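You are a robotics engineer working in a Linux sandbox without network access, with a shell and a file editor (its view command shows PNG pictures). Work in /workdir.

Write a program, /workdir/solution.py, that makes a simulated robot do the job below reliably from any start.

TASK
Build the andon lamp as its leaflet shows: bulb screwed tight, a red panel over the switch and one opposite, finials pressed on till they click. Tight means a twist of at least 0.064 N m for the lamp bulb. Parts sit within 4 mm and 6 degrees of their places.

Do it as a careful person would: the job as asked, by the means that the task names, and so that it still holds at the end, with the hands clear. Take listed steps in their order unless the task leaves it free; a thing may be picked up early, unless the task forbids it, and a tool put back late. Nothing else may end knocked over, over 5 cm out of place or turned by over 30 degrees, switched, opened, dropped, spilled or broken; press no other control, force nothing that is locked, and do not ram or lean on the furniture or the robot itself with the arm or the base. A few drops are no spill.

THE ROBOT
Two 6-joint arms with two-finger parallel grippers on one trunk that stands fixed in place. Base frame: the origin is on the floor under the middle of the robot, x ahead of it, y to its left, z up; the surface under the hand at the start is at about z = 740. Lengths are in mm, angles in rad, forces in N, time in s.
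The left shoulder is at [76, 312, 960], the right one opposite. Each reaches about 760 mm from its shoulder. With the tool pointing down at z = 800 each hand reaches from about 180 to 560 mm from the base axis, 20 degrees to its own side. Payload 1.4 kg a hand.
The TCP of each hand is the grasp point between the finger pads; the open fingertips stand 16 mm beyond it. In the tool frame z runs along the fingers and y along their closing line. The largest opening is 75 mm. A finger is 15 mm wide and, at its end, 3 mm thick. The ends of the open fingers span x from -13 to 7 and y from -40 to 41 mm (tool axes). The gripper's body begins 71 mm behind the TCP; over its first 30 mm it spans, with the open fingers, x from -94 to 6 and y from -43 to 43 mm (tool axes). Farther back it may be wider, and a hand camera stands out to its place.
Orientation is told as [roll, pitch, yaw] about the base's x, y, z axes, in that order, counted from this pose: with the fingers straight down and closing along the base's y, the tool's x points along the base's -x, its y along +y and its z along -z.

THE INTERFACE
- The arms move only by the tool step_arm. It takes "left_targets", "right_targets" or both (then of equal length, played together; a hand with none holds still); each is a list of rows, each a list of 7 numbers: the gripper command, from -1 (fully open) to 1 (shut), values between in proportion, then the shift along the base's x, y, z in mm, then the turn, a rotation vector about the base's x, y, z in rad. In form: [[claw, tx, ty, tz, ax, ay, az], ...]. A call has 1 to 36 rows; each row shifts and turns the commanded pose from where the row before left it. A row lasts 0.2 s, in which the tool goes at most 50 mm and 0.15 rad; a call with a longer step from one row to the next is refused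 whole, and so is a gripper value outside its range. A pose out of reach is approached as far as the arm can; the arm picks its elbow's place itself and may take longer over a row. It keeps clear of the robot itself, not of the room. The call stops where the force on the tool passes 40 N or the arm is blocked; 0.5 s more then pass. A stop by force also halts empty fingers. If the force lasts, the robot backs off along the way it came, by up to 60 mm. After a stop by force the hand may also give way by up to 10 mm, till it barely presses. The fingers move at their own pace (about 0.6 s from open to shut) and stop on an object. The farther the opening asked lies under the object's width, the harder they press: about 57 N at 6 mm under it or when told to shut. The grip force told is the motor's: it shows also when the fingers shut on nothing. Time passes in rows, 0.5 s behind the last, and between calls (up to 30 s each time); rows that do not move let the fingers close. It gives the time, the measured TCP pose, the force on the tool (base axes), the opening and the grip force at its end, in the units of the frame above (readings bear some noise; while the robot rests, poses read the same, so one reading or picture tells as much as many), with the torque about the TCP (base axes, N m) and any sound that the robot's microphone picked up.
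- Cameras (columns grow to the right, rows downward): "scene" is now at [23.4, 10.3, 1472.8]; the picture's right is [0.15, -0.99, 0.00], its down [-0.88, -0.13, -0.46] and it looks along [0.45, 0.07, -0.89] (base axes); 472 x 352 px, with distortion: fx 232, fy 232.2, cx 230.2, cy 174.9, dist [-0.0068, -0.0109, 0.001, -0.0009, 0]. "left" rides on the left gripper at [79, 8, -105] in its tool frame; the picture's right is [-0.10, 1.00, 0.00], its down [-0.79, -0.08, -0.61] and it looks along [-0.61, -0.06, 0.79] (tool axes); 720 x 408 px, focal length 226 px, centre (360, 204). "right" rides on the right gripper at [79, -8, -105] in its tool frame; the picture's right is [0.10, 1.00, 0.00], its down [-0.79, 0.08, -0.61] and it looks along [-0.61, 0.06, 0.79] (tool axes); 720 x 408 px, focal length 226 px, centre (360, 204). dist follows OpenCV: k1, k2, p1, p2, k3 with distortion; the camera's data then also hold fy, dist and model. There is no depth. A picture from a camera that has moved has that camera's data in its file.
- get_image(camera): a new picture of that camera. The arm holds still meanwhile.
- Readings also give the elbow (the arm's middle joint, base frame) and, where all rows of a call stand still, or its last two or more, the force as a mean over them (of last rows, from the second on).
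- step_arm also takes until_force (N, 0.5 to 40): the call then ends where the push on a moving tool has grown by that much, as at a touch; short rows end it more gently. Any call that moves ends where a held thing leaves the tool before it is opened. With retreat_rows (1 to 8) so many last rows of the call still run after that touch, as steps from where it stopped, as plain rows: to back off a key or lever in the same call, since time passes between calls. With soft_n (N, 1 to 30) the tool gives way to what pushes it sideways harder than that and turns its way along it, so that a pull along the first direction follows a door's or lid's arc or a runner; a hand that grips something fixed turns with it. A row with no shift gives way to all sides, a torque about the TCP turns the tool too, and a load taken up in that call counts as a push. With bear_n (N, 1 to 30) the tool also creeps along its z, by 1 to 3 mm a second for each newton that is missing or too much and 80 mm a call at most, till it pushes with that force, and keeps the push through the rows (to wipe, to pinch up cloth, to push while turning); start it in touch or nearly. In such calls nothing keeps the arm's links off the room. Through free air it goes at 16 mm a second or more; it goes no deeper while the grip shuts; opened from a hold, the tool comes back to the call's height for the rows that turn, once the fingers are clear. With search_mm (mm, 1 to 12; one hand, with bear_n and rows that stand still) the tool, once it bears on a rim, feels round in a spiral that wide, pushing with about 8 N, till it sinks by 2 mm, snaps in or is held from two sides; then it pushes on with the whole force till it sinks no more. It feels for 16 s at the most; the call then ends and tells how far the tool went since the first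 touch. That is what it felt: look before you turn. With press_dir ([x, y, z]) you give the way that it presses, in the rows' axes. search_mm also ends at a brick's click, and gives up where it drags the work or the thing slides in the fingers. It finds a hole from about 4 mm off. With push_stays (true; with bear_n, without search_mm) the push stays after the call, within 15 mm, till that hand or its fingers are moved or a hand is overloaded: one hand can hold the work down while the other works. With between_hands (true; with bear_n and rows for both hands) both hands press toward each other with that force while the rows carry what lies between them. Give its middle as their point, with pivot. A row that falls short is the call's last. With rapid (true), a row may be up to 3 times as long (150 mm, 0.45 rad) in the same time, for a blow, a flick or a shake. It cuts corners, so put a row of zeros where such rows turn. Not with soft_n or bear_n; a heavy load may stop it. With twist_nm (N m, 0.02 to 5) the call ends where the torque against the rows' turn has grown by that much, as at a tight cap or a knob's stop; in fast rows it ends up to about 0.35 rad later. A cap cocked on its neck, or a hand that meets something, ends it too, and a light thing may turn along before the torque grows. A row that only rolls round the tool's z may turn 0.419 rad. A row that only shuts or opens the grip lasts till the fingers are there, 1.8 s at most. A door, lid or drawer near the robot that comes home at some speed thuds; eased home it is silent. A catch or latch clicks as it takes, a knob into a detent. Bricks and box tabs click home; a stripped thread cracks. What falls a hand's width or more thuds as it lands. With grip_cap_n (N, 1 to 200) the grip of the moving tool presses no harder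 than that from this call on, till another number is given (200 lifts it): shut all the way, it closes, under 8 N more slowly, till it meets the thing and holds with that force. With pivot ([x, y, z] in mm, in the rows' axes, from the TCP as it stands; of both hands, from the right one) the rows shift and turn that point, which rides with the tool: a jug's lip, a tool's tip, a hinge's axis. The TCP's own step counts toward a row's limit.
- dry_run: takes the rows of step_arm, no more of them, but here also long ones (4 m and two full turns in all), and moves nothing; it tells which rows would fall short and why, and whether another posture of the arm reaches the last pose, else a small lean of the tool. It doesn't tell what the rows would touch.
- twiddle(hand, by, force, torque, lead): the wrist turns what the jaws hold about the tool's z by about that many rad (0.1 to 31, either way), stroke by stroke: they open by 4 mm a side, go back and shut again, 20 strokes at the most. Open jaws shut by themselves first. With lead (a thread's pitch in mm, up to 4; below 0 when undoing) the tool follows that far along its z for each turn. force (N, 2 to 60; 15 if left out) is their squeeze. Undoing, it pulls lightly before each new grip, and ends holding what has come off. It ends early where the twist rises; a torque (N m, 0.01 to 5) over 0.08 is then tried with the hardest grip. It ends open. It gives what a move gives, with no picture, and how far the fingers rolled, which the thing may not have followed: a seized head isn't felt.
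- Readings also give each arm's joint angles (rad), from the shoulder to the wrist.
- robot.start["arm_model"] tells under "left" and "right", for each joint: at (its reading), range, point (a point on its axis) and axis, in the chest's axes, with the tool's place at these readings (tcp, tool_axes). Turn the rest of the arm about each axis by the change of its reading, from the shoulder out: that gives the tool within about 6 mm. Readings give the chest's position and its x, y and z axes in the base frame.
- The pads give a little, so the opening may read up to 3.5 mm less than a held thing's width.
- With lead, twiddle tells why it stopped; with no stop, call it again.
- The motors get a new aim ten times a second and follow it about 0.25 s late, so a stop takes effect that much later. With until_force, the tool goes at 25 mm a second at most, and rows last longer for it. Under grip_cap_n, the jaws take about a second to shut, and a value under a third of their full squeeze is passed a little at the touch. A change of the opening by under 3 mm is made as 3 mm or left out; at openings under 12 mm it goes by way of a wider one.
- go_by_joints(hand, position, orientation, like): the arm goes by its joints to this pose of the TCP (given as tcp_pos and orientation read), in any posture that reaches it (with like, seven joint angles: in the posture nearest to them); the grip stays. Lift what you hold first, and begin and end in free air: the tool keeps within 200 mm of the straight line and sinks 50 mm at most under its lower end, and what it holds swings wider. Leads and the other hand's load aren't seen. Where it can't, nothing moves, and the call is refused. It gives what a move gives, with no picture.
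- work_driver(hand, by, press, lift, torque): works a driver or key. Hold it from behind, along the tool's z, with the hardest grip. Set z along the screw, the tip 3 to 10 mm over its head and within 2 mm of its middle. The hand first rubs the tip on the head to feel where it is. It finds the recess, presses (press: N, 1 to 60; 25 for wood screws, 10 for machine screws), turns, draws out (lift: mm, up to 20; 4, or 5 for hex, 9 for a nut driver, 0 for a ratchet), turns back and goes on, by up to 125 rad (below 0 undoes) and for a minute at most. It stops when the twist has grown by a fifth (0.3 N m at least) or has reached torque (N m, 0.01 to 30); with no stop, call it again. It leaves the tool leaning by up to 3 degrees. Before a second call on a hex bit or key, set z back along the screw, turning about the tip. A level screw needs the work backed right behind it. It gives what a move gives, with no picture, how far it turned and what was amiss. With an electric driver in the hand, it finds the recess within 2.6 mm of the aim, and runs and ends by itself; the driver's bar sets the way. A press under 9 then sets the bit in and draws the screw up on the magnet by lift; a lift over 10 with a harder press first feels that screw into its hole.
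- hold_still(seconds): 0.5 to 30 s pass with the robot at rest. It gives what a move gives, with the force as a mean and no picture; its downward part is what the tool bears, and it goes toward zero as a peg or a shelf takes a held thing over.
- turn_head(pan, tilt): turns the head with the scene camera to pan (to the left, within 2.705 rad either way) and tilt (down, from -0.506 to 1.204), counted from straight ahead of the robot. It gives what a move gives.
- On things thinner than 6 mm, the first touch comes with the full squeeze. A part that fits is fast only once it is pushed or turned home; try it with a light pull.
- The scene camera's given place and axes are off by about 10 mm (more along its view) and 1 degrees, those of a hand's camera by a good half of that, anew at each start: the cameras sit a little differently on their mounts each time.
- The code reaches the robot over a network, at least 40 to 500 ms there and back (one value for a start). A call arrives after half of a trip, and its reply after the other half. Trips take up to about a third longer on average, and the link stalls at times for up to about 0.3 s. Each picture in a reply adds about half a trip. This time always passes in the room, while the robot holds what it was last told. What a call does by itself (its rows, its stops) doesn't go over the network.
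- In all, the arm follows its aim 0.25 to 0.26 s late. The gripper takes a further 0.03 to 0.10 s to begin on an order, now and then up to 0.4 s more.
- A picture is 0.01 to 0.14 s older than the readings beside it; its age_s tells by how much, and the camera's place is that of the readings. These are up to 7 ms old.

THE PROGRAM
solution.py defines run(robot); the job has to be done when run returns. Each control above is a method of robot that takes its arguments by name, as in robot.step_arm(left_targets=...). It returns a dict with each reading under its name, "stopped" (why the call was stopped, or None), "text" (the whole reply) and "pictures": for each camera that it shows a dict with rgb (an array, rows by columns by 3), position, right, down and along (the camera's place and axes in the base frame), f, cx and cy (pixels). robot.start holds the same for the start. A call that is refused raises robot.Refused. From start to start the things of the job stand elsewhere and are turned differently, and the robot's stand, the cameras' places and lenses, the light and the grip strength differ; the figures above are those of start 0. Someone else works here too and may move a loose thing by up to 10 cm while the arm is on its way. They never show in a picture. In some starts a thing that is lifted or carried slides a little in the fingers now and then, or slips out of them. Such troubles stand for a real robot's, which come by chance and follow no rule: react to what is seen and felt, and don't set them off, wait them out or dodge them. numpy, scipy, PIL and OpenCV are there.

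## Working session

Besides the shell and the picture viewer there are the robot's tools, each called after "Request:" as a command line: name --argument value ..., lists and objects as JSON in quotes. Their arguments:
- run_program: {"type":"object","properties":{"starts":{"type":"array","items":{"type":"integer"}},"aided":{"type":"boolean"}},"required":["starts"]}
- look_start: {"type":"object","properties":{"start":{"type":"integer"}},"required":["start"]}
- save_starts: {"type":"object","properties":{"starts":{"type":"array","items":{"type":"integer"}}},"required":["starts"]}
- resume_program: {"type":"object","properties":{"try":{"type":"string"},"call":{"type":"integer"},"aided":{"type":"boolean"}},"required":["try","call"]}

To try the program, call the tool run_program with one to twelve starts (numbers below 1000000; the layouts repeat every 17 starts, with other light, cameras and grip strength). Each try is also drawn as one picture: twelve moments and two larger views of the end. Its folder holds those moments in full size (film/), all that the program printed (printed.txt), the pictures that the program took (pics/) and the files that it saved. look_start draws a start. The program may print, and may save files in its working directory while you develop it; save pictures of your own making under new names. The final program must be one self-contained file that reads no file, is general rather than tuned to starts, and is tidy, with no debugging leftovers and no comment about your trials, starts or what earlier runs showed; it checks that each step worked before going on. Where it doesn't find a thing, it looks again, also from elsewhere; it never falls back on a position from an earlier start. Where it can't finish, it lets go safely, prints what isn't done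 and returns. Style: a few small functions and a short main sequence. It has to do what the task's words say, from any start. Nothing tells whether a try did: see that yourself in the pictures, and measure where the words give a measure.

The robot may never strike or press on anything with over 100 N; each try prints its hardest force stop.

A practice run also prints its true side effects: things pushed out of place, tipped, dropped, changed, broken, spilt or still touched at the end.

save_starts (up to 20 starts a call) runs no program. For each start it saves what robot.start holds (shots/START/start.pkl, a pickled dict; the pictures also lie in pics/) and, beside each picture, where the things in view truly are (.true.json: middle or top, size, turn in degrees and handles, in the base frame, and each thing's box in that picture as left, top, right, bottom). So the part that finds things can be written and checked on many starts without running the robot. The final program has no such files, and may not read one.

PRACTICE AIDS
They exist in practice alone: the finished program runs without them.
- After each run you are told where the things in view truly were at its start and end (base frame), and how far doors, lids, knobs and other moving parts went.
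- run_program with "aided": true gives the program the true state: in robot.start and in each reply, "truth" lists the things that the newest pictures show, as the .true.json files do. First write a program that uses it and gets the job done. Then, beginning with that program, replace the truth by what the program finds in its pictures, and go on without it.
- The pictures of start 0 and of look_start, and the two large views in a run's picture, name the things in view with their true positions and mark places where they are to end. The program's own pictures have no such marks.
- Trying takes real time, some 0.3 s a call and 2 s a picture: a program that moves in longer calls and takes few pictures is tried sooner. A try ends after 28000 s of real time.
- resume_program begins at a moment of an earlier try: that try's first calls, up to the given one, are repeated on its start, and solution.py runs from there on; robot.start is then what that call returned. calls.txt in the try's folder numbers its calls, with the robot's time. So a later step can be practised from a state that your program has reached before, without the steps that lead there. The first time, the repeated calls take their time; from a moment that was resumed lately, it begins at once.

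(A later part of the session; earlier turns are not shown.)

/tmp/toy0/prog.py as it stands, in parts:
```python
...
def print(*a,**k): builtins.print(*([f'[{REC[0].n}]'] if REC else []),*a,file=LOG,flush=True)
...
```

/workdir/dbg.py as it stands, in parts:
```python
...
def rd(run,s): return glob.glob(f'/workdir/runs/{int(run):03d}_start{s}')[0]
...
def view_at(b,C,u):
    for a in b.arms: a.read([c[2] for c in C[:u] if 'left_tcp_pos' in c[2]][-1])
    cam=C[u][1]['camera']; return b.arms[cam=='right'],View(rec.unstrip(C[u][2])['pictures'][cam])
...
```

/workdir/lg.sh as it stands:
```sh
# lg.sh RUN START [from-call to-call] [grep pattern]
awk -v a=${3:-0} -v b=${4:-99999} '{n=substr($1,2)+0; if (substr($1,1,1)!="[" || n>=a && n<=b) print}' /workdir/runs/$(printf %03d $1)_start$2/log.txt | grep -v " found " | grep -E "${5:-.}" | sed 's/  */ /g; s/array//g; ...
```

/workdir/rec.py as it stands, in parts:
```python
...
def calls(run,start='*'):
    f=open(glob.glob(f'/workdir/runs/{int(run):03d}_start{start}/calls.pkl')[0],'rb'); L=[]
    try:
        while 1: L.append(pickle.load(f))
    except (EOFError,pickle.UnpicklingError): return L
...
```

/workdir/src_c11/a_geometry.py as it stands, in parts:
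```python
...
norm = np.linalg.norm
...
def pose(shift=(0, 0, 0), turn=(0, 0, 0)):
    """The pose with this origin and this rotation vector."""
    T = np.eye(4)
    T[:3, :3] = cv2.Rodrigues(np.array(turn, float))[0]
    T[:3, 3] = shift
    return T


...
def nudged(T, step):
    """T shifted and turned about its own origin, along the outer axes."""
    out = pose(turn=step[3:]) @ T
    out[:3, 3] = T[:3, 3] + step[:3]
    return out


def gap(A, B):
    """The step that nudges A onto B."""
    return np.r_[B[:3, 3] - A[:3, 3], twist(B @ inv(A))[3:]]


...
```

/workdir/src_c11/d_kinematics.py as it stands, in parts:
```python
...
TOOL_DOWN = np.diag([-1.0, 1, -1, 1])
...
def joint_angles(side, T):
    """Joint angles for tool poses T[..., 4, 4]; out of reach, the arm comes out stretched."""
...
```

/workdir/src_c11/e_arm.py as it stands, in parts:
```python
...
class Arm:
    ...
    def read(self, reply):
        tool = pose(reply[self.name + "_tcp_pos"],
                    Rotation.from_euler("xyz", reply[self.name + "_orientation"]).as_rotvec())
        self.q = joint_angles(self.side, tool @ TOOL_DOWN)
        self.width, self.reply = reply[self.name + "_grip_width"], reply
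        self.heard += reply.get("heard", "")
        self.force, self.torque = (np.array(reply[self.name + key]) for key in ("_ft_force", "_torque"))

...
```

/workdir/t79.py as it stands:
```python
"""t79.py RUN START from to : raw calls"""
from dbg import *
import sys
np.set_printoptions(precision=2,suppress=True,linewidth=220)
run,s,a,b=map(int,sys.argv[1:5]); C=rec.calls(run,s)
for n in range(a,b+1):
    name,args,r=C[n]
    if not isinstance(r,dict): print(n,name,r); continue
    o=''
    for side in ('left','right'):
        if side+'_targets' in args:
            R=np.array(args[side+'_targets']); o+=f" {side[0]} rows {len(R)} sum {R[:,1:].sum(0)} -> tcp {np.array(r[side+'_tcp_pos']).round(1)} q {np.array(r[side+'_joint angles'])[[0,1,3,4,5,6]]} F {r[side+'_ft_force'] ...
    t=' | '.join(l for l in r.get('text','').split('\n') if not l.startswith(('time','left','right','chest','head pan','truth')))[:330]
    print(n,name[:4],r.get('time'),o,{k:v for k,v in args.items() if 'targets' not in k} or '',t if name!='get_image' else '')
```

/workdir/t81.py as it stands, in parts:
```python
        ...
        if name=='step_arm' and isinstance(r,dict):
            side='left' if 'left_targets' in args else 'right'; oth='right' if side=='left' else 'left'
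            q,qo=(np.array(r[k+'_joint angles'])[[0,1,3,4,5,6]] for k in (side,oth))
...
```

```bash
cd /workdir; for d in runs/02[2359]_start*; do echo -n "${d:5}: "; awk '/pressing /{if(l)printf "%s; ", l; t=$(NF-1); g=$NF; l=""} /  press /{gsub(/[][]/," "); l=sprintf("t%d p%s z%s F%s%s", t, $3, $6, $12, ($0~/snap/?"":" NO"))} END{print l}' $d/log.txt | cut -c1-260; done
```

```text
022_start52: t0 p26 z-197.2 F32.1 NO
022_start53: 
022_start55: 
022_start56: 
022_start57: 
022_start58: 
022_start60: 
022_start63: t0 p11 z-176.6 F1.5 NO
022_start64: 
022_start65: t0 p17 z-3.1 F13.1
023_start68: 
023_start69: 
023_start70: t21 p12 z-4.2 F8.; t35 p20 z-8.5 F19.3; t15 p19 z-4. F18.6; t15 p22 z-5.4 F20.6
023_start71: t15 p25 z-8.2 F21.9; t31 p18 z-7.9 F16.5; t10 p19 z-4.4 F17.; t15 p25 z-7.8 F23.6
023_start72: t15 p22 z-6.2 F22.6; t19 p27 z-8.7 F25.5; t15 p13 z-3.3 F10.2; t15 p28 z-9.1 F24.5
023_start73: t40 p24 z-10.2 F22.2 NO; t40 p18 z-5.3 F17.3; t15 p28 z-9.6 F26.9; t15 p25 z-7.4 F22.8
023_start74: t15 p16 z-4.9 F11.4; t25 p19 z-7.4 F15.9; t10 p28 z-7. F26.9
023_start75: t35 p24 z-10. F21.7 NO; t26 p26 z-13.3 F26.5; t20 p29 z-13.9 F25.1; t15 p16 z-4.3 F12.6; t15 p16 z-3.7 F14.5
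023_start76: 
023_start77: 
023_start78: t15 p28 z-8.1 F25.1; t20 p15 z-4.5 F13.8; t10 p19 z-4. F17.9; t15 p31 z-11. F30.1
023_start79: 
025_start80: t20 p14 z-7.5 F13.5; t26 p24 z-10. F22.8; t15 p22 z-5.5 F20.
025_start81: 
025_start82: t25 p21 z-4.5 F17.6; t25 p22 z-6.6 F19.2; t15 p25 z-4.8 F23.2; t15 p19 z-4.2 F17.8
025_start83: t15 p19 z-5.2 F16.5; t25 p14 z-4.4 F12.2; t10 p31 z-11.1 F29.6; t15 p16 z-3.8 F13.8
025_start84: 
025_start85: t15 p16 z-4.8 F13.3; t26 p20 z-6.7 F18.5; t10 p31 z-10.6 F30.1; t15 p16 z-3.9 F14.1
025_start86: 
025_start90: t25 p19 z-7.5 F16.4; t15 p13 z-3.9 F10.6; t15 p22 z-5.8 F19.; t10 p16 z-4. F13.5
025_start91: t15 p19 z-5.6 F18.7; t25 p28 z-16.8 F23.5; t15 p28 z-10. F24.6; t15 p22 z-5.3 F19.7
025_start93: t16 p16 z-4.7 F13.5; t20 p17 z-5.3 F16.; t10 p19 z-5. F17.3; t15 p16 z-3.8 F15.9
025_start94: 
025_start96: t15 p19 z-6. F15.8; t30 p22 z-9. F19.5; t10 p16 z-3.7 F14.1; t15 p19 z-5.1 F15.3
029_start100: t15 p31 z-13.3 F28.4; t25 p24 z-9.2 F21.8; t5 p28 z-10.5 F25.; t15 p28 z-9. F24.4
029_start101: t15 p25 z-8.5 F23.8; t20 p18 z-5.4 F16.2; t10 p28 z-10. F25.; t15 p16 z-3.7 F13.5
029_start102: t15 p19 z-4.6 F18.1; t25 p24 z-9.2 F24.1; t15 p25 z-5.9 F22.4; t15 p19 z-4.2 F17.8
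029_start103: 
029_start104: t15 p30 z-13.3 F26.8 NO; t15 p30 z-12.8 F26.3 NO; t15 p28 z-12. F25.5 NO; t15 p30 z-13.2 F26. NO; t15 p31 z-12.9 F29.6 NO; t15 p33 z-13.4 F30.5 NO; t15 p31 z-13.2 F29. NO; t14 p31 z-12.7 F29.6 NO; t25 p32 z-14.7 F32. NO
029_start105: t15 p13 z-4.6 F11.2; t30 p14 z-5.9 F13.5; t10 p28 z-8.4 F23.5; t15 p19 z-5.1 F19.
029_start106: t15 p25 z-6.7 F22.9; t15 p19 z-5. F15.3; t15 p19 z-4.2 F18.; t15 p19 z-3.6 F18.4
029_start107: 
029_start108: t15 p25 z-8.1 F22.8; t25 p19 z-7. F16.; t15 p25 z-6.5 F22.9; t15 p16 z-4.1 F14.1
029_start97: t29 p24 z-12.5 F24. NO; t30 p20 z-9.5 F18.2; t20 p14 z-4.6 F12.3; t20 p22 z-6.6 F20.8
029_start98: t15 p19 z-4.9 F17.8; t25 p24 z-9.6 F22.1; t15 p16 z-3.3 F13.6; t15 p25 z-6.4 F23.1
029_start99: t25 p17 z-3.7 F17.9; t20 p20 z-6.2 F19.1; t15 p25 z-4.3 F23.5; t15 p19 z-4. F18.7
```

```bash
cd /workdir; W=200 ./lg.sh 29 104 759 790 "==|move|over|work|check|setback|press|shut|grasp|short|seen" | cut -c1-190; python t79.py 29 104 776 780 | cut -c1-250;  python t79.py 29 104 610 615 | cut -c1-250
```

```text
[759] setback: the left arm was stopped: stopped in row 4 (left hand): the arm was blocked; the commanded pose is now the measured one
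[761] seen 0.71 0.81 154 [-0.9 1 -0.2 -3 0.1 6.9]
[763] short [-0.2 -0.9 1.1 0.4 -3.5 -0.1] [1.5 0.5 -0.4]
[764] at grasp [-0.2 -0.7 0 -3.6 1.9 -0.8] [-3.2 0.8 -0.5] (([14.6, -193.3, -183.6]), 150.0, 0)
[765] shut 14.5 15.6 56.1 [0.5 -1.1 1.8 -4.4 -2.1 -1.2] [-3 1.1 0.5]
[765] pressing left 4.6 25.0 [32]
[766] press 4 [0.4 0.3 -0.9 1.1 3.2 1.7] [2.7 -1 5.7] 14.5 stops so far: 8
[767] press 7 [0 1.5 -1.5 1.4 2.3 4.1] [1 0.1 5.7] 14.5 stops so far: 8
[768] press 9 [-0.5 1 -2.7 3.7 4.9 3.2] [-3.5 1 4.9] 14.5 stops so far: 8
[769] press 12 [-0.5 1.5 -3.3 1.5 1.4 1.6] [2.3 -0.8 12.9] 14.5 stops so far: 8
[770] press 14 [-0.3 1.6 -3.6 4.1 6.9 4.4] [0.3 0.4 13.5] 14.5 stops so far: 8
[771] press 17 [-1.4 1.1 -4.2 3.1 6.6 1.4] [-0.4 -0.5 17.2] 14.5 stops so far: 8
[772] press 19 [-2.4 0.6 -5.9 3.1 6.6 -0.6] [2.8 -0.3 20.7] 14.5 stops so far: 8
[773] press 22 [-2.8 1.2 -5.9 2.8 7.4 1] [-3.3 0.5 20] 14.5 stops so far: 8
[774] press 24 [-3.3 1.4 -8.1 6.5 15.2 1.1] [-0.3 0.2 23.2] 14.5 stops so far: 8
[775] press 27 [-4 1.7 -12.7 5.5 21.5 3.3] [-2.3 0 25.5] 14.5 stops so far: 8
[776] press 29 [-4.1 1.3 -14.1 2.3 15.8 4.3] [0.3 0.1 29.3] 14.5 stops so far: 8
[777] press 32 [-3.8 1.9 -14.7 0.9 13.4 4.2] [0.4 -0.2 32] 14.5 stops so far: 8
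[779] setback: the left arm was stopped: it fell short
[781] seen 0.38 0.17 140 [0.6 -1.8 0.1 0.8 1 -4.7]
[781] setback: the finial is not where it was
776 step 2456.4  l rows 5 sum [ -7.07   3.87 -11.8    0.02   0.03  -0.  ] -> tcp [501.1 108.1 944.5] q [ 0.36  0.67  1.06  1.1   1.25 -0.84] F [0.3, 0.1, 29.3] w 14.5  stops so far: 8
777 step 2458.1  l rows 5 sum [-6.46  3.66 -8.5   0.02  0.03 -0.  ] -> tcp [501.4 108.7 943.9] q [ 0.36  0.67  1.07  1.09  1.25 -0.84] F [0.4, -0.2, 32.0] w 14.5  stops so far: 8
778 step 2460.8  l rows 7 sum [ 64.95 -39.64 121.41  -0.23  -0.37  -0.01] -> tcp [ 560.8   78.6 1040.6] q [ 0.36  0.67  0.81  1.    1.21 -0.81] F [2.9, -0.1, -1.6] w 14.5  stops so far: 8
779 step 2462.3  l rows 4 sum [ 55.51 -28.2   82.81  -0.17  -0.29   0.01] -> tcp [ 621.2   45.1 1143.5] q [ 0.36  0.82  0.38  0.86  1.16 -0.75] F [-5.0, 1.9, -3.4] w 14.8  heard: thud | stops so far: 8
780 step 2469.1  l rows 20 sum [-125.35   63.09 -146.86    0.25    0.88    0.72] -> tcp [495.1 105.6 993. ] q [ 0.43  0.81  0.62  1.4   1.58 -0.05] F [2.9, -1.0, 2.2] w 28.8  heard: thud | stops so far: 8
610 step 2114.4  l rows 5 sum [ -5.74   2.56 -11.29   0.01   0.03  -0.  ] -> tcp [502.2 102.5 953.4] q [ 0.42  0.79  0.82  1.23  1.56 -0.05] F [-1.6, 0.7, 26.5] w 14.5  
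611 step 2116.3  l rows 5 sum [-5.5   2.47 -9.28  0.01  0.03 -0.  ] -> tcp [501.5 102.5 948.4] q [ 0.42  0.8   0.83  1.23  1.57 -0.04] F [-1.7, 0.2, 26.8] w 14.5  
612 step 2118.2  l rows 5 sum [ -7.11   3.16 -13.27   0.01   0.03  -0.  ] -> tcp [505.7 101.3 960.3] q [ 0.42  0.77  0.84  1.2   1.57 -0.04] F [1.8, 0.4, 3.3] w 14.5  stops so far: 1 | stopped in row 5 (left hand): the arm was blocked; the commanded 
613 step 2119.3  l rows 2 sum [ 0.  0.  0. -0. -0. -0.] -> tcp [505.6 101.4 960.4] q [ 0.42  0.77  0.84  1.2   1.57 -0.04] F [0.8, 0.0, 4.9] w 14.5  stops so far: 1
614 step 2120.9  l rows 1 sum [ 0.  0.  0. -0. -0. -0.] -> tcp [506.2 101.6 961.2] q [ 0.42  0.76  0.84  1.2   1.57 -0.04] F [2.1, -0.6, 1.5] w 28.5  stops so far: 1
615 step 2122.7  l rows 5 sum [-10.21   6.96  42.92  -0.    -0.     0.  ] -> tcp [491.5 109.9 991.2] q [ 0.42  0.77  0.7   1.36  1.57 -0.04] F [-6.9, 3.7, -3.2] w 28.5  stops so far: 1
```

```bash
cd /workdir; cat > t83.py <<'EOF'
from dbg import *
import sys
np.set_printoptions(precision=3,suppress=True,linewidth=220)
C=rec.calls(29,104)
for n in (777,778): print(n,C[n][2]['text'][:900].replace('\n',' | ')); print(np.array(C[n][1]['left_targets']))
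# lead of the command over the tool
for run,s in ((29,104),(29,97),(29,100),(25,85),(25,83)):
  C=rec.calls(run,s); L=open(rd(run,s)+'/log.txt').read().split('\n')
  for l in L:
    if 'pressing' in l:
        n=int(l[1:l.index(']')]); side=l.split()[2]; r=C[n][2]
        def T(r): return pose(r[side+'_tcp_pos'],Rotation.from_euler('xyz',r[side+'_orientation']).as_rotvec())@TOOL_DOWN
        A=T(r); o=''; sd=1 if side=='left' else -1
        for k in range(n+1,n+16):
            R=np.array(C[k][1][side+'_targets']); r=C[k][2]
            if R[:,3].sum()>3: o+=' | release %.0f -> %.0f'%(R[:,3].sum(),T(r)[2,3]-T(C[n][2])[2,3]); break
            for row in R: A=nudged(A,row[1:])
            if r['stopped']: g=gap(P,A); o=o+' BLOCK %.0f %.3f'%(norm(g[:3]),norm(g[3:]))+str(joint_angles(sd,A)-joint_angles(sd,P)); break
            P=T(r); g=gap(P,A); o=' lead %.0f %.3f F%.0f '%(norm(g[:3]),norm(g[3:]),r[side+'_ft_force'][2])+str(joint_angles(sd,A)-joint_angles(sd,P))
        print(s,n,o)
EOF
python t83.py
```

```text
777 time: 2458.1 | left_tcp_pos: [501.4, 108.7, 943.9] | left_orientation: [0.023, -0.442, -1.259] | left_ft_force: [0.4, -0.2, 32.0] | left_torque: [-0.15, 0.07, -0.01] | left_grip_width: 14.5 | left_gripper_force: 56.1 | left_joint angles: [0.363, 0.67, 0.0, 1.073, 1.091, 1.246, -0.84] | left_elbow: [232.0, 235.0, 1166.9] | right_tcp_pos: [251.3, -480.0, 1059.2] | right_orientation: [-0.068, -0.241, -0.419] | right_ft_force: [0.1, -0.2, -0.6] | right_torque: [-0.01, -0.01, 0.01] | right_grip_width: 31.2 | right_gripper_force: 0.0 | right_joint angles: [-0.71, -0.059, 0.0, 1.552, 1.398, 1.567, -0.283] | right_elbow: [63.0, -303.0, 1224.1] | left joints allow a turn about the tool's z of: [1.222, -2.967] | chest position: [-0.6, 0.0, 959.9] | chest axes: [[1.0,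 0.0, 0.0006], [0.0, 1.0, 0.0001], [-0.0006, -0.0001, 1.0]] | head pan, tilt: [0.216, 1.059] | stops so far: 8
[[  1.      1.987   0.904   3.489  -0.022  -0.018  -0.003]
 [  1.     -6.26   -0.098 -10.92    0.046   0.041   0.005]
 [  1.      2.067   1.446   4.846  -0.025  -0.018  -0.003]
 [  1.     -3.518   0.461  -5.557   0.022   0.022   0.002]
 [  1.     -0.736   0.95   -0.354  -0.002   0.002  -0.001]]
778 time: 2460.8 | left_tcp_pos: [560.8, 78.6, 1040.6] | left_orientation: [0.33, -0.679, -1.414] | left_ft_force: [2.9, -0.1, -1.6] | left_torque: [0.11, -0.22, -0.11] | left_grip_width: 14.5 | left_gripper_force: 56.1 | left_joint angles: [0.363, 0.668, 0.0, 0.812, 0.997, 1.21, -0.806] | left_elbow: [232.0, 235.0, 1166.9] | right_tcp_pos: [251.3, -480.0, 1059.2] | right_orientation: [-0.068, -0.241, -0.419] | right_ft_force: [-0.4, 1.0, -0.1] | right_torque: [-0.01, -0.02, 0.04] | right_grip_width: 31.2 | right_gripper_force: 0.1 | right_joint angles: [-0.71, -0.059, 0.0, 1.552, 1.398, 1.567, -0.283] | right_elbow: [63.0, -303.0, 1224.1] | left joints allow a turn about the tool's z of: [1.222, -2.967] | chest position: [-0.1, 0.1, 959.9] | chest axes: [[1.0, 0.0, 0.0], [0.0, 1.0, 0.0], [0.0, 0.0, 1.0]] | head pan, tilt: [0.216, 1.059] | stops so far: 8
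[[ 1.    13.967 -5.822 20.208 -0.057 -0.073 -0.002]
 [ 1.     5.334 -7.576  4.484  0.012 -0.012  0.008]
 [ 1.    15.215 -4.326 28.342 -0.078 -0.094 -0.009]
 [ 1.     5.123 -7.413  6.603  0.004 -0.016  0.008]
 [ 1.    11.534 -4.023 26.303 -0.059 -0.079 -0.009]
 [ 1.     6.267 -6.056 13.983 -0.018 -0.036  0.002]
 [ 1.     7.509 -4.425 21.49  -0.038 -0.058 -0.005]]
104 601  lead 104 0.314 F27 [-0.     0.158  0.099  0.057  0.008 -0.005] BLOCK 119 0.348[ 0.     0.168  0.141  0.039  0.009 -0.005]
104 622  lead 106 0.326 F26 [-0.     0.172  0.084  0.07  -0.003  0.004] BLOCK 122 0.359[-0.     0.182  0.125  0.052 -0.003  0.004]
104 643  lead 99 0.296 F26 [0.002 0.151 0.094 0.051 0.008 0.002] BLOCK 114 0.330[0.003 0.162 0.135 0.033 0.008 0.002]
104 662  lead 105 0.322 F26 [0.002 0.182 0.066 0.073 0.004 0.002] BLOCK 121 0.355[0.002 0.191 0.112 0.051 0.004 0.002]
104 683  lead 108 0.321 F30 [-0.002  0.178  0.085  0.058  0.004 -0.001] BLOCK 124 0.355[-0.001  0.189  0.124  0.042  0.004 -0.001]
104 703  lead 117 0.351 F30 [0.001 0.191 0.095 0.064 0.007 0.005] BLOCK 131 0.383[0.001 0.203 0.127 0.052 0.007 0.005]
104 724  lead 107 0.323 F29 [-0.001  0.165  0.1    0.058  0.005 -0.002] BLOCK 122 0.357[-0.     0.175  0.144  0.039  0.006 -0.002]
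104 745  lead 110 0.326 F30 [0.    0.164 0.114 0.048 0.003 0.004] BLOCK 125 0.360[0.001 0.176 0.151 0.033 0.003 0.004]
104 765  lead 127 0.420 F32 [ 0.005  0.187  0.102  0.123  0.09  -0.003] | release 121 -> 82
97 631  lead 135 0.437 F24 [-0.001  0.161  0.09   0.184 -0.029 -0.   ] | release 120 -> 4
97 653  lead 110 0.350 F18 [ 0.002  0.126  0.083  0.138  0.051 -0.001] | release 104 -> 1
97 693  lead 62 0.190 F12 [-0.001  0.081  0.059  0.049  0.003 -0.003] | release 58 -> -1
97 743  lead 73 0.234 F21 [0.001 0.114 0.07  0.047 0.031 0.004] | release 71 -> -0
100 476  lead 102 0.324 F28 [ 0.002  0.168  0.089  0.067  0.002 -0.003] | release 101 -> 3
100 522  lead 102 0.324 F22 [0.003 0.139 0.091 0.09  0.056 0.   ] | release 97 -> 0
100 560  lead 75 0.272 F25 [ 0.001  0.109  0.084  0.035  0.149 -0.003] | release 69 -> -0
100 595  lead 78 0.244 F24 [-0.003  0.131  0.088  0.025  0.012 -0.002] | release 77 -> -0
85 478  lead 57 0.177 F13 [ 0.001  0.093  0.045  0.039  0.003 -0.   ] | release 56 -> -2
85 513  lead 97 0.318 F18 [-0.002  0.131  0.064  0.122 -0.023 -0.001] | release 89 -> -1
85 550  lead 72 0.210 F30 [ 0.002  0.129  0.097 -0.016 -0.017  0.002] | release 76 -> -1
85 588  lead 52 0.164 F14 [ 0.001  0.083  0.051  0.031  0.004 -0.001] | release 50 -> -1
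83 477  lead 65 0.200 F16 [ 0.001  0.099  0.064  0.037  0.003 -0.002] | release 62 -> -1
83 525  lead 61 0.194 F12 [0.002 0.082 0.049 0.061 0.032 0.001] | release 58 -> -0
83 559  lead 92 0.332 F30 [-0.005  0.124  0.101  0.026  0.218  0.002] | release 83 -> -1
83 597  lead 46 0.149 F14 [-0.002  0.08   0.044  0.023  0.007  0.003] | release 45 -> -1
```

```bash
cd /workdir; W=200 ./lg.sh 29 97 120 175 "==|move|check|setback|base|slid" | cut -c1-170; W=200 ./lg.sh 29 97 400 425 "move|over|work|check|setback|LAMP|shut" | cut -c1-170;  W=200 ./lg.sh 29 97 552 566 | cut -c1-170; W=260 ./lg.sh 29 97 745 762 | cut -c1-260
```

```text
[121] base [-103.2 0.4 15.2] [-100.5 1.3 20.7]
[127] slid [8.1 1.7 1.3 8.7 15.2 -6.6] [-1.5 2.1 -0.4] 48.3
[128] slid [13 0.2 1.5 16.2 22.8 -13.5] [-4.3 3.7 -0.5] 48.3
[132] base [12.3 -1.2 -13.5] [-89.3 2.4 -1.1]
[132] setback: no hand finds a way to do it
[138] setback: no hand finds a way to do it
[143] setback: no hand finds a way to do it
[151] setback: no hand finds a way to do it
[156] setback: no hand finds a way to do it
[171] slid [53.2 2 0.2 12.6 35.9 -20.3] [2.5 -0.5 1.8] 48.5
[172] slid [61.4 0.3 1.6 20.3 49.4 -29.2] [-3.9 2.1 0.2] 48.3
[173] slid [63.2 -2 1.1 19.4 50.5 -32.2] [-3 3 1.3] 48.5
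[401] shut 3.4 4.0 59.7 [-0.1 0.4 0.2 1.1 0.1 -3.1] [1.2 0.5 -0.1]
[404] over 0.6 (np.float64(0.71), 466) [14.5 -1.2 1.4 -2.5 -9.6 0.4] lamp [-29.4 1.6 -43.1] seat [-0.2 0] [0.68, 0.0] (([0.2, 0.6, 1.1]), -93.0, 0)
[406] over 0.58 (np.float64(0.67), 427) [0.6 1.1 1.5 3.5 -0.3 -0.8] lamp [-29.2 1.7 -43.5] seat [-0.1 -0] [0.68, 0.0] (([-0 , 0.8, 0.2]), -93.0, 0)
[408] work [-0.8 -4 -5.8 -15.8 4.1 -4.3] [-0 -0 -2] [0.1 -0.5 1.1] [-2 -2 -2] 
[409] work [0.1 -1.2 -17.3 -6.8 1.2 -2.4] [-0 -0 -1] [-0.6 0.1 -1.7] [2 -3 3] 
[410] work [-0.1 -0.1 42.8 -1.9 1.5 -1.6] [-0 -0 -0.5] [-3.7 0 -1.2] [3 -4 -1] 
[411] work [-0.1 -2 28.4 -5.5 -5 -3.3] [-0 -0 -0.5] [-1.9 -0.4 -1.4] [-4 1 -1] 
[412] work [-0.3 -1.4 17.3 -1.4 -4.7 -1.5] [-0 -0 -0.5] [-0.4 0.2 -0.2] [-1 0 2] 
[413] work [-0.7 -2.2 -0.3 -6.8 4 -0.4] [-0 -0 -2.5] [2.8 0.3 2.2] [9 2 0] 
[417] check 0.38 0.0 10 [0 0 0 0 -0 0] 0.0 9 [2.3 0.3 0.2 -4.6 1.4 29] (([12 , -25.1, 0.2]), -104.0, 0)
[419] LAMP FOUND [13.2 -15 -164.9] 0 0.55
[419] check 0.64 0.62 490 [-0 0 0.1 0.7 5 -6.1] 0.51 448 [4 21.6 -0.9 87.5 -9.6 11.8] (([0.3, -1 , 0.2]), -104.0, 0)
[419] move red panel left 3.2 [-17 170 62] to [-72.3 -1.7 97.8] None [45 45] 4.0
[425] shut 3.4 4.0 59.6 [0.2 -0.1 0.7 -0.1 -5.7 -0.4] [-0.7 0.8 -0.1]
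[553] short [-0.3 -1.4 1.1 1.2 -0.2 0.6] [-2.7 -0.9 -0.4]
[554] at grasp [-1.1 -0.9 -2 -3.4 2.9 -3.5] [0.5 1 -0.4] (([0.8, 1 , 1.2]), 30.0, 90)
[555] shut 10.0 11.0 59.9 [-0.7 -1.5 -2.2 -3.3 2.9 -5.5] [0 0.5 0.3]
[559] grasp False 0.67 0.68 140 [0 -0 0.2 2.3 1.3 0.5] [-0.4 0 0.4 3.1 -2.5 6.9]
[560] setback: the left arm was stopped: it fell short
[560] move lipped rail left 5.0 [66.4 -5.3 3.8] to [-36.2 -242.5 17.7] 0 [180 67] 10.0
[562] grasp False 0.43 0.45 150 [0.3 0 0.2 1.9 2 3.1] [1.3 0.3 1.1 11.7 -9.4 -9.6]
[745] press 7 [-0.2 0.7 -1.8 2.8 3.9 -2.6] [-1.5 1 3.6] 14.6 
[746] press 10 [0 0.7 -2.3 1.8 2.1 -3.8] [0.9 -0.1 10.6] 14.6 
[747] press 13 [-0.6 0.8 -3.1 2.9 1.9 0.2] [-1.2 0.5 11.1] 14.6 
[748] press 16 [-1.1 0.6 -3.8 3 0.1 -2.1] [-1.8 1.4 12.7] 14.6 
[749] press 19 [-0.9 1.2 -4.7 2.8 3.7 -0.6] [-2.1 1.8 17] 14.6 
[750] press 22 [-1.1 1.5 -6.6 8.9 3.9 -2.8] [0.8 -0.6 20.8] 14.6 heard: snap
[754] == finial [-55 -55] call 754 t=2548 cpu=675
[754] setback: no hand finds a way to do it
[756] examined finial [138 27 -2] [(np.float64(0.57), 258)] (([138., 26., -2]), 0, True, 0, np.float64(0.84), np.float64(0.47), (([-116.2, -108.2, 195]), 10.0, 0))
[758] examined finial [138 26 -2] [(np.float64(0.57), 259), (np.float64(0.48), 299)] (([138., 27., -2]), 0, True, 0, np.float64(0.94), np.float64(0.56), (([-115.9, -109.1, 194.9]), 10.0, 0))
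[758] setback: no hand finds a way to do it
[760] examined finial [138 27 -2] [(np.float64(0.49), 297)] (([138., 28., -2]), 0, True, 0, np.float64(0.8), np.float64(0.46), (([-115.7, -109.6, 194.9]), 10.0, 0))
[762] examined finial [138 28 -2] [(np.float64(0.49), 297), (np.float64(0.54), 241)] (([138., 28., -2]), 0, True, 0, np.float64(0.81), np.float64(0.47), (([-116 , -109.6, 194.8]), 10.0, 0))
[762] setback: no hand finds a way to do it
```

```bash
cd /workdir && ls && wc -l src/*.py
```

```text
__pycache__
body.pkl
bundle.py
close
cset.py
dat.py
dbg.py
det
dev.py
dset.py
e1.py
e2.py
ed.py
ex.py
finials.pkl
grip.pkl
held
hooks.py
ins.sh
kin.py
lay.py
lg.sh
lv.py
mk.py
mont.py
pics
pl.py
rec.py
refusals.pkl
runs
scene.pkl
shots
solution.py
src
src_c10
src_c11
src_c7
src_c8
src_c9
start0
t1.py
t10.py
t11.py
t12.py
t13.py
t14.py
t15.py
t16.py
t17.py
t18.py
t19.py
t2.py
t20.py
t21.py
t22.py
t23.py
t24.py
t25.py
t26.py
t27.py
t28.py
t29.py
t3.py
t30.py
t31.py
t32.py
t33.py
t34.py
t35.py
t36.py
t37.py
t38.py
t39.py
t4.py
t40.py
t41.py
t42.py
t43.py
t44.py
t45.py
t46.py
t47.py
t48.py
t49.py
t5.py
t50.py
t51.py
t52.py
t53.py
t54.py
t55.py
t56.py
t57.py
t58.py
t59.py
t6.py
t60.py
t61.py
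t62.py
t63.py
t64.py
t65.py
t66.py
t67.py
t68.py
t69.py
t7.py
t70.py
t71.py
t72.py
t73.py
t74.py
t75.py
t76.py
t77.py
t78.py
t79.py
t8.py
t80.py
t81.py
t82.py
t83.py
t9.py
toy.py
v
x1.py
x2.py
x3.py
x4.py
x5.py
x6.py
x7.py
   139 src/a_geometry.py
    93 src/b_parts.py
   262 src/c_vision.py
    49 src/d_kinematics.py
   228 src/e_arm.py
   144 src/f_room.py
   220 src/g_bench.py
    56 src/h_find.py
   228 src/i_detect.py
   217 src/j_plan.py
    56 src/k_seats.py
   146 src/l_survey.py
   436 src/m_handle.py
   127 src/p_job.py
    18 src/z_main.py
  2419 total
```

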